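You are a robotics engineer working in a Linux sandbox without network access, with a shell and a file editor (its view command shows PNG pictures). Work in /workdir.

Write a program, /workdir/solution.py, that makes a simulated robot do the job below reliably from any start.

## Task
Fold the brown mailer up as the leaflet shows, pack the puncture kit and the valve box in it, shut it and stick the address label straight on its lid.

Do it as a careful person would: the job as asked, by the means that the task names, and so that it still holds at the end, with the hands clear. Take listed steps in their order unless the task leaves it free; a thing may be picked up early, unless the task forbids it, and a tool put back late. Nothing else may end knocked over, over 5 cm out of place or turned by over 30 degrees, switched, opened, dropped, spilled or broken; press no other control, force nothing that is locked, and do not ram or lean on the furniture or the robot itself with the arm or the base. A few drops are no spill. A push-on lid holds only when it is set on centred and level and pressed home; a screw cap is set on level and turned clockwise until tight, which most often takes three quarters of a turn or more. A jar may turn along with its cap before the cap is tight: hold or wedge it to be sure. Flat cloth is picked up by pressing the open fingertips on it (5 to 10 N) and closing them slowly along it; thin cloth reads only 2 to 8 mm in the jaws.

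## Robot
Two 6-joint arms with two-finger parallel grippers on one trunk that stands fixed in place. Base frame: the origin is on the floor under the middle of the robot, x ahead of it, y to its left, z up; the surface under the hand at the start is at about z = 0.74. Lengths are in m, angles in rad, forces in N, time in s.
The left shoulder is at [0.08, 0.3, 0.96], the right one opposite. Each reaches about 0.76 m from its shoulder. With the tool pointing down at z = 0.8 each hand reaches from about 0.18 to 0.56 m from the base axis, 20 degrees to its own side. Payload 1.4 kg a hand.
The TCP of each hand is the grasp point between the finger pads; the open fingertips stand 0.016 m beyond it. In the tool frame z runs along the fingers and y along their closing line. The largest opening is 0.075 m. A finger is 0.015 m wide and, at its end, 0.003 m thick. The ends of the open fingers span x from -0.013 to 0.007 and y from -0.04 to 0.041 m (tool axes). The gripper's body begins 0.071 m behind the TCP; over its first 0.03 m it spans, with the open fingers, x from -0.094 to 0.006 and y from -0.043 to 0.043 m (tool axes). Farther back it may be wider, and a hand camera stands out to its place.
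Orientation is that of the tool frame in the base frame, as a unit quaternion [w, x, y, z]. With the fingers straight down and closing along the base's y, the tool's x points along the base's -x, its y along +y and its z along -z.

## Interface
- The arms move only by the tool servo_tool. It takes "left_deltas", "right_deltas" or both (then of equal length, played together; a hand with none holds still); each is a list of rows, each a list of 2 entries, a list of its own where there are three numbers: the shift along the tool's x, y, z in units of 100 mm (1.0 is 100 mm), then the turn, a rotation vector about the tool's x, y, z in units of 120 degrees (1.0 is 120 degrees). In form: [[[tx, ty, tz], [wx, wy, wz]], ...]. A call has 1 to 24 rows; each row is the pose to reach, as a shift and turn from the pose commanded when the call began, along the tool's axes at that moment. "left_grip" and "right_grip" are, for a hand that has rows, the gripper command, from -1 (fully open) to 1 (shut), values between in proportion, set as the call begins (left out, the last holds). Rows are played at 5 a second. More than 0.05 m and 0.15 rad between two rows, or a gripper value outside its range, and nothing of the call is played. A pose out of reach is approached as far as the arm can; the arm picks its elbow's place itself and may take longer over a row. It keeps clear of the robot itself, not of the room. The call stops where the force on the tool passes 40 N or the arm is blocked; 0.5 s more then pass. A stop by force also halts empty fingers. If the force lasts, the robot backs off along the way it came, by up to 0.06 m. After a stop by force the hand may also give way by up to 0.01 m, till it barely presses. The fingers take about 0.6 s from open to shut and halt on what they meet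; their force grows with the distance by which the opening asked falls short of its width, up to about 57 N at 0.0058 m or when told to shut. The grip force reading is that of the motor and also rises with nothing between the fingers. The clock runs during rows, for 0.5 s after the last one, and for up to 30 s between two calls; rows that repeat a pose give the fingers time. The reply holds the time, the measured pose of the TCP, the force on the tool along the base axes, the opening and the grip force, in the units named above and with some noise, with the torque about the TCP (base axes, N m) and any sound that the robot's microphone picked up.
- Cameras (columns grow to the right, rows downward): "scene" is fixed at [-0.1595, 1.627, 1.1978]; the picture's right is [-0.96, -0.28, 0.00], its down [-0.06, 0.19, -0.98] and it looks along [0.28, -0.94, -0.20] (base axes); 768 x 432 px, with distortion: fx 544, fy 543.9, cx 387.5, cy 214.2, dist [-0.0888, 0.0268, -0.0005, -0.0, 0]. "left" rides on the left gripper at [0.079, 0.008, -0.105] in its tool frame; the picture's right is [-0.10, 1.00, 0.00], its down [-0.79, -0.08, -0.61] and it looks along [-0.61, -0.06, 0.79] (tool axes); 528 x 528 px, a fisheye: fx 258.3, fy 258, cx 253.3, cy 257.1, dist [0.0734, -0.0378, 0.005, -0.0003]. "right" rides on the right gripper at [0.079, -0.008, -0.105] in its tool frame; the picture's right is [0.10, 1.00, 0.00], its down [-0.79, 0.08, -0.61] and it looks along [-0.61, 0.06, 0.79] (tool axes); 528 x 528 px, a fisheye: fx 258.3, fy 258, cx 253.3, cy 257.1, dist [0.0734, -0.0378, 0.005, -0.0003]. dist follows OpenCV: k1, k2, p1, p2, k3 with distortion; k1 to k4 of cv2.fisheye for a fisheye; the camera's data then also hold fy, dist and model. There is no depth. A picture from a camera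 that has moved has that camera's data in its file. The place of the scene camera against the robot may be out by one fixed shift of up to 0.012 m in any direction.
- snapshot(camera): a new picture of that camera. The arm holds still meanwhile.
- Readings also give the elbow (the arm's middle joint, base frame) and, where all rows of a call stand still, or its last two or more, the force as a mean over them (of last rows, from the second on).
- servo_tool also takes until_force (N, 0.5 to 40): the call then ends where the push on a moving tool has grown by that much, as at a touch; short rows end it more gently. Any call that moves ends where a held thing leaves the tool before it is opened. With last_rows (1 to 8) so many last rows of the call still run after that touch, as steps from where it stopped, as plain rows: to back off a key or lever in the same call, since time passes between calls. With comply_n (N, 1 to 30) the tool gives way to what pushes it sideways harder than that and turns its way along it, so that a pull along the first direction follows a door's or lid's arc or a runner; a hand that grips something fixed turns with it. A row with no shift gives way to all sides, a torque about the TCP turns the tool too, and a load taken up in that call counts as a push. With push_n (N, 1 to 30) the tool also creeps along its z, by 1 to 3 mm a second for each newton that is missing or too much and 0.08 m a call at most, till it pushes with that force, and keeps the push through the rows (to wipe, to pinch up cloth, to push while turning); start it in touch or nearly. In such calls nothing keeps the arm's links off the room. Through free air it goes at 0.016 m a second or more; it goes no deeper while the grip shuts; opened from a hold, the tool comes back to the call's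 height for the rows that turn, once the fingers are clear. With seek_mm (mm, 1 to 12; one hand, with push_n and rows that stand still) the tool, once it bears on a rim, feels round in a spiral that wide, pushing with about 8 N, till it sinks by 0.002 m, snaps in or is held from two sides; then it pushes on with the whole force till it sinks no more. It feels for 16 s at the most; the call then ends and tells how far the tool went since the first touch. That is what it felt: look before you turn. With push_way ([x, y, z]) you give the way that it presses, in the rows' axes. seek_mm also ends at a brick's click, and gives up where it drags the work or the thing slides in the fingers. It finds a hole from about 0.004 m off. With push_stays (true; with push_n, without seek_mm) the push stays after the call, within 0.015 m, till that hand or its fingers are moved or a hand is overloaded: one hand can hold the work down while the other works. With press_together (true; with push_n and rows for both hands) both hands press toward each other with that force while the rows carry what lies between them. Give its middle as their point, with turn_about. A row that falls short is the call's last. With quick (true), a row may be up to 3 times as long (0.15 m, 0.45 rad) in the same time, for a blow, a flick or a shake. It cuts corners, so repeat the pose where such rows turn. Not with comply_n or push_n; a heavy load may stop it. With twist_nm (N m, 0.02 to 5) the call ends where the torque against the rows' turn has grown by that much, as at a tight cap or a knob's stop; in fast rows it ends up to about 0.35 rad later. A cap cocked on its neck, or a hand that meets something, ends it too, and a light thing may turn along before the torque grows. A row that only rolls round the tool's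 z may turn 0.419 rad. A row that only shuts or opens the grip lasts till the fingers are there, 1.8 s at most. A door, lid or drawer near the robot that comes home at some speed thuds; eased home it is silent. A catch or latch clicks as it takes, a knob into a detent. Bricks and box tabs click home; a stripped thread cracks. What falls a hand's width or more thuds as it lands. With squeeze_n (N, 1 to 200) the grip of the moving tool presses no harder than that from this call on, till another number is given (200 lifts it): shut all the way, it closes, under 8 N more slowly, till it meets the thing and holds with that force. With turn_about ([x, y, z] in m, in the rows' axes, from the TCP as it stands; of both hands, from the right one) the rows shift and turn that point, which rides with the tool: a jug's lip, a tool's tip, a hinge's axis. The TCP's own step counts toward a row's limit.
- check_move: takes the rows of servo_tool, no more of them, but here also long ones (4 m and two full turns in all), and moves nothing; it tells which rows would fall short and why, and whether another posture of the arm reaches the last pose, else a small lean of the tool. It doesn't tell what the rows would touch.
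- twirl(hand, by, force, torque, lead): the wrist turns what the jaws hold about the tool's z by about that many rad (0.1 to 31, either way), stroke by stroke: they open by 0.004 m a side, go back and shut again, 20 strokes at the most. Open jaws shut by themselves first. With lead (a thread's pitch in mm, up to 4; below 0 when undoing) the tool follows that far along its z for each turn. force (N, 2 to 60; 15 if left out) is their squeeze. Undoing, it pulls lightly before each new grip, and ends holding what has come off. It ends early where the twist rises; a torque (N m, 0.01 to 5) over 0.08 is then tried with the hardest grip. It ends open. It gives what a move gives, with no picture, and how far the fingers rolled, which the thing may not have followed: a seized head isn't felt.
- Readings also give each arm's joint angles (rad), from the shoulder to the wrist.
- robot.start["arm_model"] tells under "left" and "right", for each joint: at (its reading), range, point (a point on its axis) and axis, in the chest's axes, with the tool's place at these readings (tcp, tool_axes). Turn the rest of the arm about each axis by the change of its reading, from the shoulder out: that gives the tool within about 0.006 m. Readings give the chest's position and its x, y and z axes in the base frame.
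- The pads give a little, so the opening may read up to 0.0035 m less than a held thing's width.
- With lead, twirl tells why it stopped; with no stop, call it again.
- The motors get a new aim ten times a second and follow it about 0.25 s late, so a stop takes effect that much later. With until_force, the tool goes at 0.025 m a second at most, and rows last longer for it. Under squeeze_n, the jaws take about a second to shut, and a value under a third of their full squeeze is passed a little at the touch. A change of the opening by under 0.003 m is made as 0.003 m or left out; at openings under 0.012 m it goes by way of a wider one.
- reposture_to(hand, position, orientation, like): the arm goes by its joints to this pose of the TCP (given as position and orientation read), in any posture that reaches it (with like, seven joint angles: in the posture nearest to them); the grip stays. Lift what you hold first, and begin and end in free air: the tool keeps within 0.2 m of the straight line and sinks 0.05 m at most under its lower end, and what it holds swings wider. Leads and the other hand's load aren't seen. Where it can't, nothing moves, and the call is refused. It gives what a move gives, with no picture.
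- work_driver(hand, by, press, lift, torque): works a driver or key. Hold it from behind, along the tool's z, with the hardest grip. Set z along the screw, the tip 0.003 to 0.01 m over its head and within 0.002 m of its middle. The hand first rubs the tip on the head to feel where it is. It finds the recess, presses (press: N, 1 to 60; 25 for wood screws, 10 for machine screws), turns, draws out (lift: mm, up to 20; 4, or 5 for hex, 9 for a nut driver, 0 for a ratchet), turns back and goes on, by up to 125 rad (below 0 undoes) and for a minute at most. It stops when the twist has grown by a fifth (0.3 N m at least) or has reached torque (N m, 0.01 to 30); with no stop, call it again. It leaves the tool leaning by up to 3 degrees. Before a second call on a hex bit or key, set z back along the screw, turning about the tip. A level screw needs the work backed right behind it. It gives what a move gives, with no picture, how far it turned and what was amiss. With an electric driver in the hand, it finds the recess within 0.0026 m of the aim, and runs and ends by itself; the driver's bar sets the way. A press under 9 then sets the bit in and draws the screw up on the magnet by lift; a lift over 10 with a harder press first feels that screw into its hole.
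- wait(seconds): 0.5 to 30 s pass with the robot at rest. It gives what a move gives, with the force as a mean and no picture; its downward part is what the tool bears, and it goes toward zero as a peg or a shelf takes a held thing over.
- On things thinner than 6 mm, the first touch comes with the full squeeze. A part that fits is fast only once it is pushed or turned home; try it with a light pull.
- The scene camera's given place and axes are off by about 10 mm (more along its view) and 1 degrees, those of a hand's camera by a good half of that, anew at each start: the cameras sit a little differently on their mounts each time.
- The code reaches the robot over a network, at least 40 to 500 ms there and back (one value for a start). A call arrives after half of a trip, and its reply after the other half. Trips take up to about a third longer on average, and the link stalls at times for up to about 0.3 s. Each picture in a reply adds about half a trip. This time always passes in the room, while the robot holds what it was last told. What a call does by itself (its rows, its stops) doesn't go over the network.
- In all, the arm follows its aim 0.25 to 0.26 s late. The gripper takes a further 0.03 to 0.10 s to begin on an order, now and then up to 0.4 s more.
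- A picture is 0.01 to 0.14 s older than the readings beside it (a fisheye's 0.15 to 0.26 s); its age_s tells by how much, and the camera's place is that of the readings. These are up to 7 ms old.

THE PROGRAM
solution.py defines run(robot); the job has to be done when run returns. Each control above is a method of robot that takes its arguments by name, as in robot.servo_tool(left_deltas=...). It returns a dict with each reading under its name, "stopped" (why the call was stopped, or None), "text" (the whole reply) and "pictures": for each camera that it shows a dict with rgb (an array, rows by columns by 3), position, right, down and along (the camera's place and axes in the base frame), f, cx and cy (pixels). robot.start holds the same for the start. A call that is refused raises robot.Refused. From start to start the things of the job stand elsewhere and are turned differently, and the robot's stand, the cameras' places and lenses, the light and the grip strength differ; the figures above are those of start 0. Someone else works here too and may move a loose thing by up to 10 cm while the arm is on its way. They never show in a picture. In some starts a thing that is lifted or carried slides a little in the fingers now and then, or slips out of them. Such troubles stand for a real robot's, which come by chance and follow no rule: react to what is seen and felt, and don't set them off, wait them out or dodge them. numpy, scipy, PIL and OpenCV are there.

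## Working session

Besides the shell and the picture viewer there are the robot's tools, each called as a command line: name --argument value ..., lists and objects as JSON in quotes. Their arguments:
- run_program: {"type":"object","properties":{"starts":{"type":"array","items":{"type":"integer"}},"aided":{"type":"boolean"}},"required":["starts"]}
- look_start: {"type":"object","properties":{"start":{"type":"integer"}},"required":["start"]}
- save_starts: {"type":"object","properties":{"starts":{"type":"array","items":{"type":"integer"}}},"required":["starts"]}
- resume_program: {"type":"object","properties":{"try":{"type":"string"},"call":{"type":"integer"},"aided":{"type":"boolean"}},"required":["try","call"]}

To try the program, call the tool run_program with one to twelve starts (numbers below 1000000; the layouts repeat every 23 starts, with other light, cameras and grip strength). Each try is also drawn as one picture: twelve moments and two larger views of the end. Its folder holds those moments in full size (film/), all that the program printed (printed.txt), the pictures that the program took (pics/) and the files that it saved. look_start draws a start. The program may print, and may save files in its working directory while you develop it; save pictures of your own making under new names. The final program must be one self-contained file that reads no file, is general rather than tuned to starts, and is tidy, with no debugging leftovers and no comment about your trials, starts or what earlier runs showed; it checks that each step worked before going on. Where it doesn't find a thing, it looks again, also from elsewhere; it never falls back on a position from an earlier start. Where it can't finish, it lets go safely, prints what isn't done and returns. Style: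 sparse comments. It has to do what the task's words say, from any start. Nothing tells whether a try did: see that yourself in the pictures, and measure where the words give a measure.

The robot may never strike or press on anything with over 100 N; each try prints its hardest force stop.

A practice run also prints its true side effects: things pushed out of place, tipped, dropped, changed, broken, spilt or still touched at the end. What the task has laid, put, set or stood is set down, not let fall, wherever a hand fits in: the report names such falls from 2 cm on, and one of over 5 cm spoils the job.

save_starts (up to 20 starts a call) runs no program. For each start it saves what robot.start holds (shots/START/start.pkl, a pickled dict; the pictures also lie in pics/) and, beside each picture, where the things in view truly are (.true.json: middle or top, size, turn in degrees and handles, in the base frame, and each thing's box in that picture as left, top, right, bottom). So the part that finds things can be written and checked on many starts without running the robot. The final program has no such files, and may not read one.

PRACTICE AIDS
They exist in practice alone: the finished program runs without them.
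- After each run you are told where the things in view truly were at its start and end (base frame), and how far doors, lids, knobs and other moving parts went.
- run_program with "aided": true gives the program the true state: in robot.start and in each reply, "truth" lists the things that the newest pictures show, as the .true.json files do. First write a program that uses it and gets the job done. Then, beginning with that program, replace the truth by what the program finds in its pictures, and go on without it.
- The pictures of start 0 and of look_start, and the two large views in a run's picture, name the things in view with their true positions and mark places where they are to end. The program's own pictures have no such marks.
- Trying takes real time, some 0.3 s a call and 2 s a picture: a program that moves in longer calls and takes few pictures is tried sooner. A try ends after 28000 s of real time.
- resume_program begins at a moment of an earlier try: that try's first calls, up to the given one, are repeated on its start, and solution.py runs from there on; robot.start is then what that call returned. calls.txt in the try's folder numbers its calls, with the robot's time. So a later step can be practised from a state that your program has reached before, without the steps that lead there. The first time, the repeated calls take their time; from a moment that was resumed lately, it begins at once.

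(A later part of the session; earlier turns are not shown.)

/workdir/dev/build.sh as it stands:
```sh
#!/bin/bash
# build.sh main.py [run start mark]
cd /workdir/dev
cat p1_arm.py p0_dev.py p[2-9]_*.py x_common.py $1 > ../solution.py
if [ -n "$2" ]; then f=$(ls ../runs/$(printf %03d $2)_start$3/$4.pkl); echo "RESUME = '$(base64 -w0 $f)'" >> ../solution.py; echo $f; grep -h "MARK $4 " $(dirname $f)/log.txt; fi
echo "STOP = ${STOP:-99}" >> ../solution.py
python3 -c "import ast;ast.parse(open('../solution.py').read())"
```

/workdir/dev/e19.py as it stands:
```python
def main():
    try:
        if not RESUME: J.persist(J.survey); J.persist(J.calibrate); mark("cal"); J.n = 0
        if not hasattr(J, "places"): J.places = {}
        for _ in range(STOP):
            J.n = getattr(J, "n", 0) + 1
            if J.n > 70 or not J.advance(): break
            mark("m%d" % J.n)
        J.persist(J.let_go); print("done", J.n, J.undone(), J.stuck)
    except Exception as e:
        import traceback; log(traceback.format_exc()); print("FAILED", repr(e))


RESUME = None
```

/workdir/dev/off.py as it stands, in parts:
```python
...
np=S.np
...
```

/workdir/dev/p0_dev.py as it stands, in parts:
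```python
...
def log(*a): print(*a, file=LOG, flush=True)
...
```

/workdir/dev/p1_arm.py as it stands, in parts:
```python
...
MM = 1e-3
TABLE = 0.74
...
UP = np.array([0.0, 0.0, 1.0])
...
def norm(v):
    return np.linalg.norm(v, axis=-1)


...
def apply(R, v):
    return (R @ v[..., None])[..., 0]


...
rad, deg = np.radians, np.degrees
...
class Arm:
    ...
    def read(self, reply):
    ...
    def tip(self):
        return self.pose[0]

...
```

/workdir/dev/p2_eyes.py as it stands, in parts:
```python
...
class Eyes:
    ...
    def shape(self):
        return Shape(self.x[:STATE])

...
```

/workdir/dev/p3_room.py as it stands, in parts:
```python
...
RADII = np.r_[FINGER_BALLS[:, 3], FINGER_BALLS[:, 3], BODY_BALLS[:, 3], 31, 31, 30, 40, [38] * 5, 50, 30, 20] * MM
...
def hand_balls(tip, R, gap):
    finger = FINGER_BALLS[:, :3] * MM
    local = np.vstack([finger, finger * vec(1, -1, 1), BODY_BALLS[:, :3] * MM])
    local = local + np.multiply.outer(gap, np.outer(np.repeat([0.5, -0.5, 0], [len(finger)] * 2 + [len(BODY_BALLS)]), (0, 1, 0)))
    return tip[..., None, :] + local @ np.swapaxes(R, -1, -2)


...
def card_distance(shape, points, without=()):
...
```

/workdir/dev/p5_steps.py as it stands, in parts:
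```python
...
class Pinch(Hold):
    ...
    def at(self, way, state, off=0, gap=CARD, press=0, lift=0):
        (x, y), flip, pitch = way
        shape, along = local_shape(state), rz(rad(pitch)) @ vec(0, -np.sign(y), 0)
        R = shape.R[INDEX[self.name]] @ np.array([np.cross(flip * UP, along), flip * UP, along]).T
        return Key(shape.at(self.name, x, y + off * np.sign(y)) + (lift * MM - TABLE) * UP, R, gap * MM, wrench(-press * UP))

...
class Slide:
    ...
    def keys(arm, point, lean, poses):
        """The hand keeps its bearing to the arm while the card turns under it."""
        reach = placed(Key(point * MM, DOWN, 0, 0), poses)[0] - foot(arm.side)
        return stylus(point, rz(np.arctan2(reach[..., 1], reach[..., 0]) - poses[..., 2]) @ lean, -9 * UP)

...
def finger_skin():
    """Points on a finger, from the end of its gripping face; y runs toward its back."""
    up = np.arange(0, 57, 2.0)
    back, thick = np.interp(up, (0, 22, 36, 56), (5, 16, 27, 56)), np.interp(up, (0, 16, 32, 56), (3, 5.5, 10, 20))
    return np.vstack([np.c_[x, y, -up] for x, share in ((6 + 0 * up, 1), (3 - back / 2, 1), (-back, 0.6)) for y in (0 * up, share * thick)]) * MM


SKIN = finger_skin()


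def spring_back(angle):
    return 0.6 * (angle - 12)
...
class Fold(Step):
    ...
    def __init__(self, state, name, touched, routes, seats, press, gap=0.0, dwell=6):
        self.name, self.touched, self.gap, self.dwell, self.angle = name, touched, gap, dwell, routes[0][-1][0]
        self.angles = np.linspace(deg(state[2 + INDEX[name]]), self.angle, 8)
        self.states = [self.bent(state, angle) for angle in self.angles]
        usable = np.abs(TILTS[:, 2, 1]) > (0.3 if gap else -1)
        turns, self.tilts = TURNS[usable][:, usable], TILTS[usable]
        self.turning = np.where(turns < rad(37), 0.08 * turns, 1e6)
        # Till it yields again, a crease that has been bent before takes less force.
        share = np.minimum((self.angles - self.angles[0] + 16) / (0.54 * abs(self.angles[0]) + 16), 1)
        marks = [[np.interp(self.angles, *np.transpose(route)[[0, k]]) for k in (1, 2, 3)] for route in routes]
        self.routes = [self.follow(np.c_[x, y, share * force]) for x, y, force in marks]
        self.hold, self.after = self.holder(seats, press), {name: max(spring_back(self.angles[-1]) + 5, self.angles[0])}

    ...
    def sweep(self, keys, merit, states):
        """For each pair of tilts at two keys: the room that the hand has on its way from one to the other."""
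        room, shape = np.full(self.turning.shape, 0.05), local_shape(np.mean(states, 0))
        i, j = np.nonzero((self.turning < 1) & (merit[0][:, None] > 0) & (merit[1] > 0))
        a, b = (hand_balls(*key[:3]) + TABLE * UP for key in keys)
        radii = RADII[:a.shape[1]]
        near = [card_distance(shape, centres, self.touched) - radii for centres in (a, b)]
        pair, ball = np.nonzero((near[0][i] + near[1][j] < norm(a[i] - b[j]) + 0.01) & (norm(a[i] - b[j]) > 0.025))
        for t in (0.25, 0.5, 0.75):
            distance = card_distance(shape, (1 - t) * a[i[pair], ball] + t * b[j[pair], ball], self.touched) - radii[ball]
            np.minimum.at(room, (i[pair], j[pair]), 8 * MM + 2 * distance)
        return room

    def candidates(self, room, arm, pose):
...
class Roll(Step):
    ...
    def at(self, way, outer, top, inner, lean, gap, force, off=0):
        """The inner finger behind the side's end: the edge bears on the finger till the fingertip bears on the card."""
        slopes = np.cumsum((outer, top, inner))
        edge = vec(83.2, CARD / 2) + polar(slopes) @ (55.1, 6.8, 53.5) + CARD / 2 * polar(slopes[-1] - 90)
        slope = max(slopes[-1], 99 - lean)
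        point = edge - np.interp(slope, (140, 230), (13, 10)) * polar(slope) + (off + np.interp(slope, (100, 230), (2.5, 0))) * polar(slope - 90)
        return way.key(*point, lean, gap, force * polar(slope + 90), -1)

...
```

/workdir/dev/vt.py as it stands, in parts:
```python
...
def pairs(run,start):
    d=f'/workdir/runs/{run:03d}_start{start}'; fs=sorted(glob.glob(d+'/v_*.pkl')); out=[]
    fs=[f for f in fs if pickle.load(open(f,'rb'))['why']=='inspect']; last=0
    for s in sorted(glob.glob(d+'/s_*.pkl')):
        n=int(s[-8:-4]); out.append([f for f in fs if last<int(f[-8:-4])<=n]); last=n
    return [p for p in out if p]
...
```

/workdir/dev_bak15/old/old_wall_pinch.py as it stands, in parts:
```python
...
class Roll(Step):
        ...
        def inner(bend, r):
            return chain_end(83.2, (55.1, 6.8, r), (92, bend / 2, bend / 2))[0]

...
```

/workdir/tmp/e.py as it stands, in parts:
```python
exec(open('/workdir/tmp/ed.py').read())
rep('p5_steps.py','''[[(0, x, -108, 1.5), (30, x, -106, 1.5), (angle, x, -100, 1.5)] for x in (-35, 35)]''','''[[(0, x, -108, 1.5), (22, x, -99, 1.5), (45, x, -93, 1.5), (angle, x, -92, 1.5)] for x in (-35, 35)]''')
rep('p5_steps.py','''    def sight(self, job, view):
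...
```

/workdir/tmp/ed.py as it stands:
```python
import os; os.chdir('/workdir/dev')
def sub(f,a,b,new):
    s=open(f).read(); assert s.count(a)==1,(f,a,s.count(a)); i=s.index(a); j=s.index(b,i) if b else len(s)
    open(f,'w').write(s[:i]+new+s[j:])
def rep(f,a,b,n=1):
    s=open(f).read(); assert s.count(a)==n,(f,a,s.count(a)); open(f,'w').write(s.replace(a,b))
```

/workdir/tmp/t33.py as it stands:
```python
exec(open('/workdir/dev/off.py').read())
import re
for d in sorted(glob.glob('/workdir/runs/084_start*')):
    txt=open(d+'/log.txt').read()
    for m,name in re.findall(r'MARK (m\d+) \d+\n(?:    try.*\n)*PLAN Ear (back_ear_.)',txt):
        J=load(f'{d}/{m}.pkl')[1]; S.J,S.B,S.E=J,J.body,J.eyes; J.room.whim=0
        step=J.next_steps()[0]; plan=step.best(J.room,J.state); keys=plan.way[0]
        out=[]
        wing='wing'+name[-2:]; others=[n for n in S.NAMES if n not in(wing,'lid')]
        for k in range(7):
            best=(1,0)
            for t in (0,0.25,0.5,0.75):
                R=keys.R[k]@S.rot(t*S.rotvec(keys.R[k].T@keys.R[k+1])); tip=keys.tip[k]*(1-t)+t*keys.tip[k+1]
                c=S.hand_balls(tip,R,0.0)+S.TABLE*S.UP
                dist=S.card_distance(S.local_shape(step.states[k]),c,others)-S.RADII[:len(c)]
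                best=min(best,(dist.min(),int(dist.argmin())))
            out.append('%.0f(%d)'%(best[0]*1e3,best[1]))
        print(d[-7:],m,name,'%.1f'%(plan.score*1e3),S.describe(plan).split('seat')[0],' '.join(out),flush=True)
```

```bash
cd /workdir/dev; cat > /workdir/tmp/e1.py <<'EOF'
exec(open('/workdir/tmp/ed.py').read())
sub('p5_steps.py','        radii = RADII[:a.shape[1]]\n        near =','        return room\n','''        radii = RADII[:a.shape[1]] + SWAY
        near = [card_distance(shape, centres, self.touched) - radii for centres in (a, b)]
        pair, ball = np.nonzero((near[0][i] + near[1][j] < 1.1 * norm(a[i] - b[j]) + 0.01) & (norm(a[i] - b[j]) > 0.025))
        i, j = i[pair], j[pair]
        lever = a[i, ball] - TABLE * UP - keys[0].tip[i]
        for t in (0.25, 0.5, 0.75):
            lever = apply(self.quarters[self.pairs[i, j]], lever)
            centres = (1 - t) * keys[0].tip[i] + t * keys[1].tip[j] + TABLE * UP + lever
            np.minimum.at(room, (i, j), 8 * MM + 2 * (card_distance(shape, centres, self.touched) - radii[ball]))
''')
rep('p5_steps.py','''        self.turning = np.where(turns < rad(37), 0.08 * turns, 1e6)
''','''        self.turning = np.where(turns < rad(37), 0.08 * turns, 1e6)
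        i, j = np.nonzero(self.turning < 1)
        self.pairs = np.cumsum(self.turning < 1).reshape(turns.shape) - 1
        self.quarters = Rotation.from_rotvec(Rotation.from_matrix(self.tilts[j] @ np.swapaxes(self.tilts[i], 1, 2)).as_rotvec() / 4).as_matrix()
''')
rep('p5_steps.py','''SKIN = finger_skin()
''','''SKIN = finger_skin()
# How far each ball of the hand may be off when the fingertip is right.
SWAY = 0.02 * norm(hand_balls(np.zeros(3), np.eye(3), 0.0))
''')
EOF
python3 /workdir/tmp/e1.py; grep -n "^def apply" -A3 p1_arm.py; ./build.sh e19.py; time python3 /workdir/tmp/t33.py > /workdir/tmp/t33_after.txt; cat /workdir/tmp/t33_after.txt
```

```text
68:def apply(R, v):
69-    return (R @ v[..., None])[..., 0]
70-
71-
start24 m9 back_ear_l 18.8 90/0/-45 90/0/-45 90/0/-45 150/-20/-45  45(13) 44(18) 36(35) 22(32) 18(32) 25(29) 16(32)
start24 m11 back_ear_r 15.0 60/-20/45 90/0/30 90/0/45 60/0/45  45(41) 22(37) 12(34) 9(34) 14(28) 11(28) 10(28)
start24 m13 back_ear_r 25.3 30/-20/30 30/-20/30 30/-20/30 30/-20/45  43(0) 38(5) 32(37) 22(37) 20(37) 23(37) 14(37)
start28 m13 back_ear_l 21.7 120/-20/-45 120/-20/-45 120/-20/-45 150/-20/-45  47(13) 46(13) 42(35) 33(32) 30(32) 37(29) 20(29)
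start28 m16 back_ear_r 10.5 150/40/30 120/40/30 120/40/15 120/40/15  21(28) 16(28) 25(11) 23(25) 33(25) 30(25) 19(25)
start29 m12 back_ear_l 22.3 90/0/-45 120/-20/-45 120/-20/-45 150/-20/-45  45(13) 46(13) 44(18) 34(35) 32(32) 33(32) 16(29)
start29 m14 back_ear_r 14.1 150/40/30 120/40/30 120/40/15 120/40/15  36(37) 29(31) 22(28) 8(12) 13(25) 13(26) 12(26)
start33 m10 back_ear_l 19.9 90/0/-45 120/-20/-45 120/-20/-45 150/-20/-45  46(13) 46(13) 44(35) 34(35) 33(32) 35(32) 17(29)
start33 m12 back_ear_r 15.0 90/0/15 60/-20/30 60/-20/30 30/-20/45  10(39) 33(37) 24(37) 18(34) 15(34) 41(4) 23(31)
start34 m7 back_ear_l 16.0 90/-20/-30 90/-20/-30 120/-20/-45 120/0/-45  45(13) 39(18) 34(35) 34(35) 27(29) 10(29) 5(29)
start34 m9 back_ear_r 16.6 60/-20/45 60/-20/45 60/-20/45 30/-20/45  46(0) 46(0) 45(5) 38(34) 35(34) 40(31) 21(31)
start36 m8 back_ear_l 20.7 90/0/-45 120/-20/-45 120/-20/-45 150/-20/-45  46(13) 46(13) 44(35) 35(35) 32(32) 36(32) 18(29)
start36 m10 back_ear_r 14.5 60/-20/30 60/-20/30 30/-20/45 30/-20/45  26(41) 32(37) 24(37) 24(37) 47(0) 42(7) 24(31)
start37 m8 back_ear_l 19.6 120/-20/-30 120/-20/-30 120/-20/-30 150/-20/-45  36(35) 27(35) 21(35) 12(32) 9(32) 38(17) 23(29)
start37 m11 back_ear_r 17.0 60/-20/45 60/-20/30 30/-20/45 30/-20/45  37(37) 27(37) 24(37) 24(34) 47(2) 40(4) 27(31)
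start38 m11 back_ear_l 18.8 120/-20/-45 120/-20/-45 120/-20/-45 150/-20/-45  47(13) 46(13) 43(35) 32(32) 29(32) 37(29) 21(29)
start38 m12 back_ear_r 17.9 60/-20/45 60/-20/45 60/-20/45 30/-20/45  47(0) 46(0) 44(0) 36(34) 18(31) 13(31) 28(31)
start40 m11 back_ear_l 21.5 120/-20/-45 120/-20/-45 120/-20/-45 150/-20/-45  47(13) 46(13) 43(35) 33(32) 30(32) 37(29) 20(29)
start40 m13 back_ear_r 16.5 60/-20/45 60/-20/45 60/-20/45 30/-20/45  46(0) 46(0) 45(0) 37(34) 19(31) 15(31) 29(31)
start41 m11 back_ear_l 19.9 120/-20/-45 120/-20/-45 120/-20/-45 150/-20/-45  47(13) 46(13) 42(35) 32(32) 29(32) 37(29) 21(29)
start41 m13 back_ear_r 18.3 150/40/45 120/40/45 120/40/45 120/40/15  48(0) 45(10) 37(11) 26(11) 15(25) 25(26) 15(26)
start46 m18 back_ear_l 17.7 60/20/-30 90/0/-30 150/-20/-45 150/-20/-45  34(35) 23(35) 18(35) 43(13) 45(14) 33(32) 16(32)
start46 m20 back_ear_r 15.0 60/-20/30 90/0/30 60/0/30 30/-20/45  16(41) 20(37) 11(34) 9(34) 12(31) 10(28) 22(31)
start48 m9 back_ear_l 15.9 120/-20/-45 120/-20/-45 150/-20/-45 150/-20/-45  35(41) 46(13) 46(13) 43(13) 45(14) 34(32) 17(32)
start48 m12 back_ear_r 16.8 90/20/30 60/-20/45 60/-20/45 30/-20/45  18(37) 46(0) 45(5) 38(37) 21(34) 17(34) 20(31)
real	1m20.478s
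user	1m18.940s
sys	0m1.707s
```

```bash
cd /workdir/dev; grep -n "SWAY\|quarters" p5_steps.py; cat /workdir/tmp/t34.py; cat /workdir/tmp/t35.py; cat /workdir/tmp/t36.py; cat cl.sh
```

```text
236:SWAY = 0.02 * norm(hand_balls(np.zeros(3), np.eye(3), 0.0))
276:        self.quarters = Rotation.from_rotvec(Rotation.from_matrix(self.tilts[j] @ np.swapaxes(self.tilts[i], 1, 2)).as_rotvec() / 4).as_matrix()
343:        radii = RADII[:a.shape[1]] + SWAY
349:            lever = apply(self.quarters[self.pairs[i, j]], lever)
import re,glob,sys,numpy as np
pol=lambda a:np.array([np.cos(np.radians(a)),np.sin(np.radians(a))])
LEAN=[42]*6+[38,24,14,7,2,0]
rows=[]
for d in sorted(glob.glob('/workdir/runs/08[024]_start*')):
    ang={}; cur=None; seen=set()
    for l in open(d+'/log.txt'):
        for k,v in re.findall(r'(\w+)=(-?[\d.]+)\b',l): ang[k]=float(v)
        m=re.match(r'PLAN Roll inner(_.) \S+ (\w)\w+ (\[.*?\])',l)
        if m:
            cur=dict(end=m[1],arm=m[2],way=m[3],n=0,out=[]) if m[1] not in seen else None; seen.add(m[1]); continue
        if cur is None: continue
        m=re.match(r'\d+ (\w) \[(.*?)\] e \[(.*?)\] F .* g ([\d.]+)/',l)
        if not m: continue
        p,e,g=np.array(m[2].split(),float),np.array(m[3].split(),float),float(m[4])
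        if m[1]!=cur['arm']:
            cur['hold']=p[2]; 
            if p[2]>50 and p[2]<70 and 'snapped' in cur: cur['lifted']=1
            elif 'lifted' in cur: cur['go']=1
            continue
        if abs(p[0])>205 and p[2]<20: cur['snapped']=1
        if 'go' in cur:
            k=cur['n']; cur['n']+=1; s=1 if cur['end']=='_r' else -1
            sl=np.cumsum([ang.get(n+cur['end'],0) for n in('outer','top','inner')])
            edge=np.array([83.2,1.5])+pol(sl)@[55.1,6.8,53.5]
            f=np.array([s*p[0],p[2]])+g/2*pol(180-LEAN[k])
            cur['out'].append(((edge-f)@pol(sl[-1]),(f-edge)@pol(sl[-1]-90),e[2]))
            if k==11:
                o=np.array(cur['out']); rows.append(o)
                print(d[-11:],cur['end'],cur['way'].ljust(14),' '.join('%3.0f'%v for v in o[:,0]),'| off',' '.join('%3.0f'%v for v in o[4:9,1]),'| top %d inner %d'%(ang['top'+cur['end']],ang['inner'+cur['end']]))
                cur=None
r=np.array(rows); np.set_printoptions(precision=1,suppress=True,linewidth=200)
print('overlap med',np.median(r[...,0],0)); print('overlap p5',np.percentile(r[...,0],5,axis=0)); print('off med',np.median(r[...,1],0)); print('ez med',np.median(r[...,2],0))
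import re,glob
for d in sorted(glob.glob('/workdir/runs/08[024]_start*')):
    ang={}; cur=None; out=[]; mx=0; seq=[]
    for l in open(d+'/log.txt'):
        for k,v in re.findall(r'(\w+)=(-?[\d.]+)\b',l): ang[k]=float(v)
        m=re.match(r'PLAN (\w+) (\S+)',l)
        if m:
            cur=m[1]+' '+m[2]
            if m[1]=='Shut': out.append('wings %d %d tuck0 %d'%(ang['wing_r'],ang['wing_l'],ang['tuck'])); mx=0
            seq=[]
        if cur and cur.split()[0] in('Shut','Dab','Label'):
            mx=max(mx,ang.get('tuck',0))
            if 'lid=' in l: seq.append(int(ang['lid']))
            if l.startswith('  SEEN'):
                s=re.search(r"'lid': \((\d+), ",l)
                out.append('%s%s ->%d/%d%s'%(cur[:1]+cur.split()[1][:2],(' max%d'%mx if cur[0]=='S' else ' min%d'%min(seq) if seq else ''),ang['lid'],ang['tuck'],'(seen %s)'%s[1] if s else '')); cur=None
    if out: print(d[-11:],' | '.join(out))
import re,glob,numpy as np
pol=lambda a:np.array([np.cos(np.radians(a)),np.sin(np.radians(a))])
for d in sorted(glob.glob('/workdir/runs/08[024]_start*')):
    ang={}; cur=None
    for l in open(d+'/log.txt'):
        for k,v in re.findall(r'(\w+)=(-?[\d.]+)\b',l): ang[k]=float(v)
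        m=re.match(r'PLAN Shut lid \S+ (\w)\w+ (\[.*?\])',l)
        if m: cur=[m[1],m[2]]; rows=[]; continue
        m=re.match(r'\d+ (\w) \[(.*?)\] e \[(.*?)\] F .* g ([\d.]+)/',l)
        if cur and m and m[1]==cur[0]:
            p,e,g=np.array(m[2].split(),float),np.array(m[3].split(),float),float(m[4])
            crease=np.array([-61.5,56.5])+119.7*pol(90-ang['lid'])
            rows.append((g,ang['lid'],ang['tuck'],np.linalg.norm(np.array([-p[1],p[2]])-crease),e[1],e[2]))
            if g>66 and ang['lid']>80:
                k=[i for i,r in enumerate(rows) if 30<r[0]<36]
                if k: print(d[-11:],cur[0],cur[1].ljust(14),' '.join('%d/%d(%d)'%(rows[i][1],rows[i][2],rows[i][3]) for i in (k[0]-2,k[0]-1,k[0],k[2],k[4],k[-1],k[-1]+1,k[-1]+2)),'e',rows[k[0]-1][4:],rows[k[3]][4:])
                cur=None
#!/bin/bash
# compact log: cl.sh run start [from-pattern] [width]
grep -E "PLAN|SEEN|SNAG|!!|MARK" /workdir/runs/$(printf %03d $1)_start$2/log.txt | sed 's/ seat .*//; s/clicks.*//; s/off \[[^]]*\] -*[0-9.]* /TRUE/; s/  */ /g; s/'"'"'//g; s/stopped in row [0-9]* //; s/; the commanded.*//' | awk '/^MARK/{m=$2 "@" $3; next} /SEEN/{sub(/SEEN/,""); print m p " =>" $0; p=""; m=""; next} /^PLAN/{p=p " " $2 " " $3 " " ($4 ~ /^\[/ ? "" : $4 " " substr($5,1,1)); next} {p=p " |" substr($0,1,110)} END{print m p}' | awk -v p="${3:-.}" '$0 ~ p {f=1} f' | cut -c1-${4:-220}
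```

```bash
cd /workdir/dev; cat p0_dev.py x_common.py e19.py; awk '/MARK m16 /,/MARK m18 /' ../runs/084_start29/log.txt | cut -c1-230 | head -90
```

```text
# DEV-ONLY helpers
import pickle, time, sys
FRESH = []
np.set_printoptions(precision=1, suppress=True, linewidth=220)
LOG = open("log.txt", "w")
REC = []
TRUTH = {}
CALLS = [0]
def log(*a): print(*a, file=LOG, flush=True)
def trace(body, arms):
    r = body.reply
    sh = E.shape if "E" in globals() else None
    for arm in arms:
        p, R = arm.pose
        RM = rz(E.x[2])
        log(CALLS[0], arm.name[0], RM.T @ (p - [E.x[0], E.x[1], TABLE]) * 1e3, "e", RM.T @ (p - arm.aim[0]) * 1e3, "F", np.round(RM.T @ arm.force), "g %.1f/%.0f" % (arm.gap * 1e3, r[arm.name + "_grasp_force"]), ("w" + str(deg(RM.T @ rotvec(R @ arm.aim[1].T)))) if norm(rotvec(R @ arm.aim[1].T)) > 0.025 else "", angles(r) if arm is arms[-1] else "")
        REC.append((CALLS[0], arm.name, inverse(arm.side, *arm.command), arm.q.copy(), arm.way.copy(), arm.lead.copy(), arm.push.copy(), arm.force.copy()))
    extra = [l for l in r["text"].split("\n") if not l.startswith(("time_s", "left_", "right_", "chest", "left joints", "stops so far", "right joints", "head pan"))]
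    if extra or r["stopped"]: log("   !!", r["stopped"], extra)
TNAME = {"front wall": "front", "back wall": "back", "lid": "lid", "tuck flap": "tuck"}
for s_, e_ in (("right", "_r"), ("left", "_l")):
    for a_, b_ in (("front ear", "front_ear"), ("back ear", "back_ear"), ("outer wall", "outer"), ("wall top", "top"), ("inner wall", "inner"), ("lid wing", "wing")): TNAME[s_ + " " + a_] = b_ + e_
LASTT = {}
def angles(r):
    out = []
    for t in r.get("truth") or []:
        if t["name"][13:] in TNAME:
            k, v = TNAME[t["name"][13:]], round(t["now"])
            fine = k[:3] in ("top", "inn") and LASTT.get("top" + k[-2:], 0) > 60 and v > 60
            if fine: v = t["now"]
            if abs(LASTT.get(k, 0) - v) >= (0.25 if fine else 1): out.append(f"{k}={v}"); LASTT[k] = v
        elif t["name"] in ("brown mailer", "puncture kit", "valve box", "address label"):
            v = (round(t["centre"][0] * 1e3), round(t["centre"][1] * 1e3), round(t["centre"][2] * 1e3), round(t["yaw"]), t["tilt"])
            if LASTT.get(t["name"]) != v: out.append(f"{t['name'].split()[-1]}={v}"); LASTT[t["name"]] = v
    return " ".join(out)
class Spy:
    def __init__(s, robot):
        s.robot = robot; s.start = robot.start; s.Refused = robot.Refused; s.note(robot.start)
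    def note(s, r):
        FRESH.clear()
        for t in r.get("truth") or []:
            k = TNAME.get(t["name"][13:], t["name"]) if t["name"].startswith("brown") else t["name"]; TRUTH[k] = t; FRESH.append(k)
    def __getattr__(s, name):
        def call(**kw):
            r = getattr(s.robot, name)(**kw); CALLS[0] += 1; s.note(r)
            if name == "snapshot":
                log(CALLS[0], "snap", kw["camera"], angles(r))
            return r
        return call
def true_pose():
    t = TRUTH["brown mailer"]; return vec(t["centre"][0], t["centre"][1], rad(t["yaw"]))


RESUME = None
def tilt(R): return "b", np.round(-R[:, 2], 2).tolist(), "cam", np.round(R[:, 0], 2).tolist()
def describe(plan):
    def d(w):
        if w is None: return ""
        if isinstance(w, Key): return f"{np.round(w.tip.reshape(-1, 3)[0] * 1e3)} {hpl(w.R.reshape(-1, 3, 3)[0])}"
        if isinstance(w, Grip): return str(w[1:])
        if isinstance(w, tuple) and len(w) == 2 and isinstance(w[0], Key): return " ".join("%d/%d/%d" % hpl(R) for R in w[0].R[::2])
        if isinstance(w, np.ndarray): return str(hpl(w))
        if hasattr(w, "__dict__"): return str([v for k, v in vars(w).items() if np.isscalar(v)])
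        return str([d(v) if hasattr(v, "__dict__") else v for v in w])
    return d(plan.way) + " seat " + d(plan.seat)
def hpl(R):
    h, l, p = Rotation.from_matrix(R @ DOWN.T).as_euler("ZXY", degrees=True); return round(h), round(-p), round(l)
def errors(job):
    x = job.eyes.x; t = true_pose() if "brown mailer" in TRUTH else x[:3]
    bad = {k: (round(job.eyes.angle(k)), round(TRUTH[k]["now"])) for k in NAMES[1:] if k in FRESH and abs(job.eyes.angle(k) - TRUTH[k]["now"]) > 2.5}
    return "off", (x[:2] - t[:2]) * 1e3, "%.1f" % deg(wrap(x[2] - t[2])), bad
def report(job, share, views=()):
    log("  fit %.2f" % share, [int(v.expected.sum()) for v in views], *errors(job))
def sync(job, before, share):
    if TRUTH: peek()
    log("  SEEN %.2f" % share, job.state[:3] * (1e3, 1e3, deg(1)), {k: round(job.eyes.angle(k)) for k, i in list(INDEX.items())[1:] if abs(job.eyes.angle(k) - deg(before[2 + i])) > 2}, *errors(job), "clicks", job.body.clicks)
    true = bent(job.state, **{k: TRUTH[k]["now"] for k in NAMES[1:] if k in TRUTH})
    pickle.dump(dict(sync=true, seen=job.state, before=before, truth=dict(TRUTH)), open("s_%04d.pkl" % CALLS[0], "wb"))
def record(eyes, view, picture):
    if not CALLS[0]: return
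    d = {k: v for k, v in vars(view).items() if k not in ("rgb", "arm", "clear", "backdrop")}
    pickle.dump(dict(view=d, side=view.arm.side, mount=view.arm.mount, png=cv2.imencode(".png", np.asarray(picture["rgb"]))[1], clear=np.packbits(view.clear),
                     x=eyes.x, P=eyes.P, truth=dict(TRUTH), fresh=list(FRESH), why=sys._getframe(2).f_code.co_name), open("v_%04d.pkl" % CALLS[0], "wb"))
def peek(camera="scene"):
    B.hear(B.robot.snapshot(camera=camera))
def mark(name):
    J.body.robot = None
    for v in E.lens.values(): v.rgb = None
    import sys, types
    m = sys.modules.setdefault(Job.__module__, types.ModuleType(Job.__module__))
    for k, v in list(globals().items()):
        if isinstance(v, type) and not hasattr(m, k): setattr(m, k, v)
    pickle.dump((CALLS[0], J, dict(TRUTH), dict(LASTT)), open(name + ".pkl", "wb"))
    J.body.robot = SPY
    log("MARK", name, CALLS[0])
def run(robot):
    global B, E, J, SPY
    SPY = Spy(robot)
    if RESUME:
        import base64, io
        class U(pickle.Unpickler):
            def find_class(s, m, n): return globals()[n] if n in globals() and not m.startswith("numpy") else super().find_class(m, n)
        CALLS[0], J, t, l = U(io.BytesIO(base64.b64decode(RESUME))).load()
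        TRUTH.update(t); LASTT.update(l); J.body.robot = SPY
    else:
        J = Job(SPY)
    B, E = J.body, J.eyes
    try: main()
    finally: pickle.dump(REC, open('rec.pkl', 'wb'))
def main():
    try:
        if not RESUME: J.persist(J.survey); J.persist(J.calibrate); mark("cal"); J.n = 0
        if not hasattr(J, "places"): J.places = {}
        for _ in range(STOP):
            J.n = getattr(J, "n", 0) + 1
            if J.n > 70 or not J.advance(): break
            mark("m%d" % J.n)
        J.persist(J.let_go); print("done", J.n, J.undone(), J.stuck)
    except Exception as e:
        import traceback; log(traceback.format_exc()); print("FAILED", repr(e))


RESUME = None
MARK m16 424
PLAN Roll inner_r 20.6 right [1, -5, 30] seat [(-25, -88), 1, -45]
   route [0, 1] cost 0.50 tight [ 64.1 115.3] 
425 r [316.8  29.6 236.6] e [-151.8   92.4    6.6] F [-1.  4.  0.] g 0.0/46 w[ 7.7  9.9 69.8] 
426 r [467.7 -61.4 230.3] e [-0.9  1.4  0.3] F [0. 3. 2.] g 0.0/45  
   route [0, 15, 1] cost 0.39 tight [115.2  17.6] 
427 l [-109.4  -90.5  121. ] e [-84.4  -8.7  56. ] F [-0.  2.  1.] g 36.3/0 w[-25.3   9.2  37.9] 
428 l [-26.2 -79.9  65.1] e [-1.2  2.   0.1] F [ 1. -1.  1.] g 36.3/0  
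429 snap left 
  fit 0.97 [103] off [ 0.5 12.3] 2.4 {'inner_l': (3, 0)}
430 l [-25.8 -79.9  65.2] e [-0.8  2.   0.2] F [ 0. -1.  0.] g 36.3/0  
431 l [-26. -68.  27.] e [-1.   1.5 -0. ] F [ 1. -2.  1.] g 36.3/0  
432 l [-25.8 -66.9  27.3] e [-0.8  2.6  0.4] F [ 0. -0.  0.] g 2.5/25  mailer=(389, 106, 742, -99, 0)
433 l [-24.4 -60.4  28.9] e [0.6 2.7 0.7] F [-0. -3.  2.] g 2.5/25  mailer=(389, 106, 741, -99, 0) front=86
   route [0, 1] cost 0.44 tight [115.5  12.4] 
434 r [219.2  -1.1  16.2] e [ 1.4 -1.3 -0.2] F [-0.  1.  2.] g 0.0/46  
435 snap right 
  fit 0.94 [156] off [-3.  13.2] 1.9 {'top_r': (-3, 0), 'inner_r': (3, 0)}
436 r [217.9  -1.6  17. ] e [ 0.1 -1.8  0.7] F [ 1.  2. -2.] g 0.0/45  
437 r [211.5   0.1   6.7] e [-0.3 -0.1  1.4] F [1. 0. 0.] g 0.0/46  
438 l [-24.6 -61.5  62.9] e [0.4 1.6 0.7] F [ 1. -0. -1.] g 2.5/26  mailer=(384, 107, 759, -99, 16) front=71 back=91
439 r [195.9   1.7   3.6] e [ 7.   1.5 -1.8] F [ 2. -1.  1.] g 0.0/45  mailer=(385, 109, 759, -99, 16) inner_r=-1 top_r=-1
440 l [-24.  -62.9  30.2] e [1.  0.2 2. ] F [-1. -1. 14.] g 2.5/25  mailer=(384, 110, 742, -99, 0) inner_r=2 front=87 top_r=2 outer_r=4
441 r [194.8   1.4  13.2] e [1.2 1.2 2.4] F [-0.  1.  1.] g 0.0/45  inner_r=3 top_r=4 outer_r=7
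442 r [182.9   2.2  43.6] e [1.4 2.  2.2] F [ 3. -1. -0.] g 0.0/45  mailer=(385, 110, 742, -99, 0) inner_r=11 front=86 top_r=12 outer_r=17
443 r [158.1   2.5  73.6] e [-4.   2.3  5.6] F [ 2. -0. -2.] g 9.9/0  mailer=(385, 110, 742, -99, 1) inner_r=8 front=87 top_r=9 outer_r=43
444 r [143.6   0.5  83.9] e [-1.3  0.3  2.4] F [ 1.  1. -3.] g 29.8/0  mailer=(385, 110, 744, -99, 2) inner_r=7 front=88 top_r=8 outer_r=59
445 r [121.4   1.8  89.6] e [-1.9  1.6  3.4] F [ 3. -1.  0.] g 49.6/0  mailer=(385, 110, 742, -99, 1) front=87 outer_r=76 back_ear_r=89
446 r [89.2  1.5 89.1] e [-4.6  1.4  7.6] F [ 3. -1.  2.] g 65.7/0 w[0.9 1.7 0.2] mailer=(385, 110, 742, -99, 0) inner_r=10 front=86 top_r=11 outer_r=90 back_ear_r=90
447 r [74.3 -2.8 76.4] e [-2. -3.  5.] F [ 5. -1.  5.] g 68.5/0  mailer=(385, 110, 741, -99, 0) inner_r=0 top_r=0 outer_r=73 back_ear_r=89
448 r [62.7 -1.4 72.2] e [-5.7 -1.6  9.7] F [ 4. -3.  8.] g 65.4/0 w[0.5 1.5 0.8] outer_r=81
449 r [54.9 -0.1 67.2] e [-8.7 -0.3 20.9] F [ 4. -4. 12.] g 57.3/0 w[1.2 1.7 1.1] outer_r=90 back_ear_r=90 back=90
450 r [98.3 -2.9 27.5] e [31.  -3.1 -0.7] F [ 2. -1.  7.] g 47.7/2 w[-0.6 -7.3  0.5] mailer=(385, 110, 742, -99, 0) top_r=50 outer_r=37 inner_r=14 front_ear_r=86 back_ear_r=88
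451 r [101.5  -2.8  28.1] e [30.5 -3.   6.3] F [ 3. -1. 13.] g 37.2/26 w[-0.6 -6.8  1.1] mailer=(385, 110, 741, -99, 0) top_r=61 outer_r=40 inner_r=4 front_ear_r=78 front=83
452 r [100.2  -2.8  34.1] e [25.7 -3.  15.6] F [ 4. -3. 13.] g 29.1/35 w[-0.5 -5.9  1.1] top_r=56 outer_r=50 inner_r=0 front_ear_r=77 front=79
453 r [102.   -4.8  32.9] e [27.  -5.  18.9] F [ 4. -2. 14.] g 29.5/14 w[-0.8 -6.2  1. ] outer_r=49 inner_r=1
454 r [102.   -4.7  32.8] e [27.  -4.9 18.8] F [ 5. -2. 13.] g 29.5/15 w[-0.8 -6.1  0.9] 
455 r [102.1  -4.3  32.7] e [25.1 -4.5 15.7] F [ 1. -1. 10.] g 29.8/16 w[-0.8 -5.3  0.7] outer_r=48
456 r [101.9  -4.3  32.9] e [24.9 -4.5 15.9] F [ 1. -1. 11.] g 29.5/26 w[-0.8 -5.2  0.8] top_r=55 outer_r=49
457 r [101.9  -4.1  33. ] e [22.9 -4.3 16. ] F [ 1. -1. 12.] g 29.1/26 w[-0.8 -5.   0.8] 
458 r [98.8 -3.  34.9] e [19.8 -3.2 17.9] F [ 3. -2. 12.] g 31.3/19 w[-0.4 -4.1  1. ] mailer=(385, 111, 741, -98, 0) top_r=50 outer_r=51 front_ear_r=81 front=82
459 r [98.  -2.3 36.2] e [19.  -2.5 19.2] F [ 1. -2. 14.] g 31.3/19 w[-0.2 -3.9  1. ] 
460 r [97.8 -1.2 37.3] e [18.8 -1.4 24.3] F [ 4. -4. 25.] g 31.3/19 w[-0.  -3.8  0.9] 
461 r [98.8 -3.4 34.7] e [19.8 -3.6 19.7] F [ 6. -4. 10.] g 31.0/18 w[-0.5 -4.3  1. ] outer_r=52
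462 r [94.8 -3.  45.4] e [15.8 -3.1 30.4] F [ 0. -0.  0.] g 15.5/0 w[-0.4 -3.7  1.1] mailer=(385, 110, 742, -99, 0) top_r=28 inner_r=0 outer_r=69 front=86 front_ear_r=87
   !! stopped in row 2 (right hand): the held thing left the tool; the commanded pose is now the measured one ['stopped in row 2 (right hand): the held thing left the tool; the commanded pose is now the measured one']
463 l [-23.2 -63.6  28.6] e [ 1.8 -0.5  0.4] F [-1. -1. 16.] g 2.2/59 w[ 0.3 -1.6  0.1] 
463 r [92.2 -1.6 44.8] e [13.2 -1.8 29.8] F [ 5. -5. 14.] g 13.3/3 w[-0.3 -2.9  0.9] mailer=(384, 111, 741, -98, 0) top_r=29 inner_r=-1 outer_r=72 front=87
464 r [92.  -1.6 45.2] e [13.  -1.8 18.2] F [ 5. -4.  8.] g 13.3/2 w[-0.2 -2.9  0.9] top_r=28
465 r [85.2  1.2 45.7] e [ 6.2  1.  18.7] F [ 5. -4.  6.] g 30.4/1 w[ 0.2 -1.3  1. ] outer_r=70
466 r [93.4  1.6 41.8] e [14.4  1.4 24.8] F [ 7. -7. 19.] g 30.7/3 w[ 0.7 -3.1  0.6] top_r=41 inner_r=2 outer_r=58 front_ear_r=86
467 r [93.2  3.1 43. ] e [14.2  2.9 30. ] F [ 6. -5. 26.] g 31.0/5 w[ 1.1 -3.1  0.3] top_r=42 outer_r=57 front=88
468 r [94.4  1.1 40.3] e [15.4  0.9 25.3] F [ 6. -5. 12.] g 31.0/4 w[ 0.6 -3.2  0.3] front=87
469 r [99.2  1.1 42. ] e [20.2  0.9 27. ] F [ 7. -5. 13.] g 14.6/4 w[ 0.7 -4.4  0.3] top_r=40 inner_r=1 outer_r=61
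470 r [99.2  1.1 42.3] e [20.2  0.9 15.3] F [ 6. -4.  8.] g 14.3/3 w[ 0.7 -4.4  0.3] 
471 r [92.4  1.5 42.3] e [13.4  1.3 15.3] F [ 4. -3.  6.] g 29.8/2 w[ 0.5 -2.8  0.6] top_r=36 outer_r=60
472 r [94.8  2.1 41.4] e [15.8  1.9 24.4] F [ 5. -6. 18.] g 29.8/3 w[ 0.9 -3.5  0.4] top_r=40 outer_r=56
473 r [94.   3.2 42.4] e [15.   3.  29.4] F [ 7. -6. 27.] g 30.4/5 w[ 1.3 -3.5  0.3] top_r=41 front=88
474 r [95.8  1.5 39.7] e [16.8  1.3 24.7] F [ 5. -5. 10.] g 29.8/4 w[ 0.7 -3.7  0.3] outer_r=55 front=87
475 r [102.6   0.6  40. ] e [23.6  0.4 25. ] F [ 7. -5. 10.] g 14.6/4 w[ 0.6 -5.4  0.3] mailer=(384, 112, 741, -98, 0) top_r=44
476 r [102.5   0.7  40.3] e [23.5  0.5 13.3] F [ 5. -3.  7.] g 14.3/3 w[ 0.6 -5.3  0.4] mailer=(385, 112, 741, -98, 0)
477 r [95.7  1.1 40. ] e [16.7  0.9 13. ] F [ 4. -2.  5.] g 29.8/2 w[ 0.5 -3.7  0.4] top_r=37
478 r [96.  2. 40.] e [17.   1.8 23. ] F [ 5. -5. 18.] g 30.1/3 w[ 0.8 -3.8  0.4] top_r=39 inner_r=0 outer_r=54 front_ear_r=85
479 r [95.6  3.7 41.3] e [16.6  3.5 28.3] F [ 9. -9. 26.] g 30.1/4 w[ 1.2 -3.7  0.2] top_r=40 inner_r=-1 outer_r=53 front=88
480 r [96.6  1.6 38.7] e [17.6  1.4 23.7] F [ 4. -3. 12.] g 30.1/4 w[ 0.7 -3.9  0.3] front=87
481 r [97.7  1.2 38.6] e [18.7  1.1 23.6] F [ 5. -3.  8.] g 27.6/3 w[ 0.7 -4.3  0.3] top_r=41
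482 r [80.9  2.8 71.3] e [ 1.9  2.6 -3.7] F [-0. -0. -1.] g 27.0/0  mailer=(385, 112, 742, -98, 0) top_r=31 outer_r=71 front_ear_r=88
   route [0, 5, 1] cost 0.54 tight [ -6.7 115.3] 
483 r [468.4 -58.8 219.1] e [ -1.6  -0.6 -10.9] F [-1.  1.  1.] g 27.0/0 w[ 0.9  1.3 -0.4] outer_r=47
485 l [-24.5 -64.5  27.4] e [ 0.5 -1.4 -0.8] F [-1. -1.  1.] g 2.2/59  mailer=(385, 109, 742, -99, 0)
486 l [-25.8 -65.3  26.3] e [-0.8 -2.2 -1.9] F [ 1. -1.  1.] g 40.3/0  mailer=(385, 109, 741, -99, 0) front=80
487 l [-24.8 -63.8  68.6] e [0.2 1.6 0.4] F [-1. -1. -2.] g 40.3/0  
   route [0, 4, 1] cost 0.38 tight [11.2 58.2] 
488 l [-78.  -80.6 137.5] e [ 63.4 -66.4 -23.9] F [ 1. -2. -0.] g 40.3/0 w[ 67.8 -13.  -86.8] 
489 l [-141.9  -12.8  159.7] e [-0.4  1.4 -1.6] F [ 0. -2. -1.] g 40.3/0  
490 snap left 
   route [0, 1] cost 0.38 tight [ 58.2 115.3] 
491 l [-152.   -90.8  203.1] e [ 52.7  51.6 -26.9] F [ 0.  1. -0.] g 40.3/0 w[-13.2 -10.1  56.2] 
492 l [-204.3 -141.5  229.7] e [ 0.5  1.  -0.3] F [-1.  1.  2.] g 40.3/0  
   route [0, 1] cost 0.45 tight [109.1  92. ] 
494 r [304.2   8.5 197.4] e [199.5  55.9 -11.7] F [ 0. -0.  0.] g 27.0/0 w[-22.9 -15.4 -67.4] inner_r=0
495 r [103.6 -46.  208.1] e [-1.1  1.3 -1. ] F [1. 0. 0.] g 27.0/0  
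496 snap right 
  amiss set() 0.8679245283018868
497 snap scene 
  SEEN 0.87 [385.8 119.6 -96.1] {'front': 79, 'front_ear_r': 87, 'outer_r': 50, 'inner_r': 31} off [ 0.8 10.6] 2.9 {'outer_r': (50, 47), 'top_r': (-3, 31), 'inner_r': (31, 0)} clicks 0
  box puncture kit 1.165917993371284
  box valve box 0.3133930662731039
MARK m17 497
PLAN Roll inner_r 19.1 right [1, -5, 30] seat [(-25, -88), 1, -45]
```

```bash
cd /workdir/tmp; cat > t37.py <<'EOF'
import re,glob,sys,numpy as np
rows=[];tags=[]
for d in sorted(glob.glob('/workdir/runs/0[78][0-9]_start*')):
    ang={}; cur=None; seen=set()
    try: f=open(d+'/log.txt')
    except: continue
    for l in f:
        for k,v in re.findall(r'(\w+)=(-?[\d.]+)\b',l): ang[k]=float(v)
        m=re.match(r'PLAN Roll inner(_.) \S+ (\w)\w+ (\[.*?\])',l)
        if m:
            cur=dict(end=m[1],arm=m[2],way=m[3],n=0,out=[]) if m[1] not in seen else None; seen.add(m[1]); continue
        if cur is None: continue
        m=re.match(r'\d+ (\w) \[(.*?)\] e \[(.*?)\] F .* g ([\d.]+)/',l)
        if not m: continue
        p,e,g=np.array(m[2].split(),float),np.array(m[3].split(),float),float(m[4])
        if m[1]!=cur['arm']:
            if p[2]>50 and p[2]<70 and 'snapped' in cur: cur['lifted']=1
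            elif 'lifted' in cur: cur['go']=1
            continue
        if abs(p[0])>205 and p[2]<20: cur['snapped']=1
        if 'go' in cur:
            k=cur['n']; cur['n']+=1
            cur['out'].append(np.linalg.norm(e))
            if k==14:
                rows.append(cur['out']); tags.append((d[-11:],cur['end'],ang.get('inner'+cur['end']),ang.get('top'+cur['end']),ang.get('outer'+cur['end']))); cur=None
r=np.array(rows); ok=np.array([t[2]>70 for t in tags]); np.set_printoptions(precision=0,suppress=True,linewidth=200)
print(len(r),ok.sum()); 
for q in (50,90,97,100): print(q,np.percentile(r[ok],q,axis=0))
for row,t in zip(r,tags):
    if t[2]<=70 or row[6:13].max()>15: print(t,row)
EOF
python3 t37.py
```

```text
88 83
50 [2. 2. 3. 3. 3. 3. 3. 4. 5. 5. 4. 3. 4. 3. 3.]
90 [3. 4. 6. 5. 5. 5. 5. 6. 7. 9. 5. 4. 6. 6. 5.]
97 [ 4.  6.  8.  6.  6.  6.  6.  7.  9. 10.  7.  5.  7.  6.  6.]
100 [ 5.  8.  8.  6.  7.  7.  7.  8. 10. 11. 10. 11. 11. 11. 10.]
('/076_start0', '_r', 68.2, 93.1, 89.0) [ 3.  5.  9.  7. 18. 47. 63. 70.  3.  3.  3.  7.  9.  9.  9.]
('/076_start0', '_l', 1.0, 11.0, 50.0) [ 2.  2.  1.  2. 15. 41. 53. 20. 28. 34. 46.  1.  6.  6.  2.]
('/076_start8', '_r', 68.8, 92.9, 89.0) [ 1.  3.  5.  3. 16. 41. 13. 10.  6.  5.  4.  9.  9.  8.  9.]
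('079_start12', '_l', 70.0, 91.6, 89.0) [2. 1. 2. 1. 1. 5. 5. 3. 7. 8. 6. 5. 3. 3. 4.]
('084_start29', '_r', 1.0, 56.0, 48.0) [ 3.  3.  7.  3.  4.  9.  6. 11. 23. 31. 31. 30. 33. 33. 30.]
```

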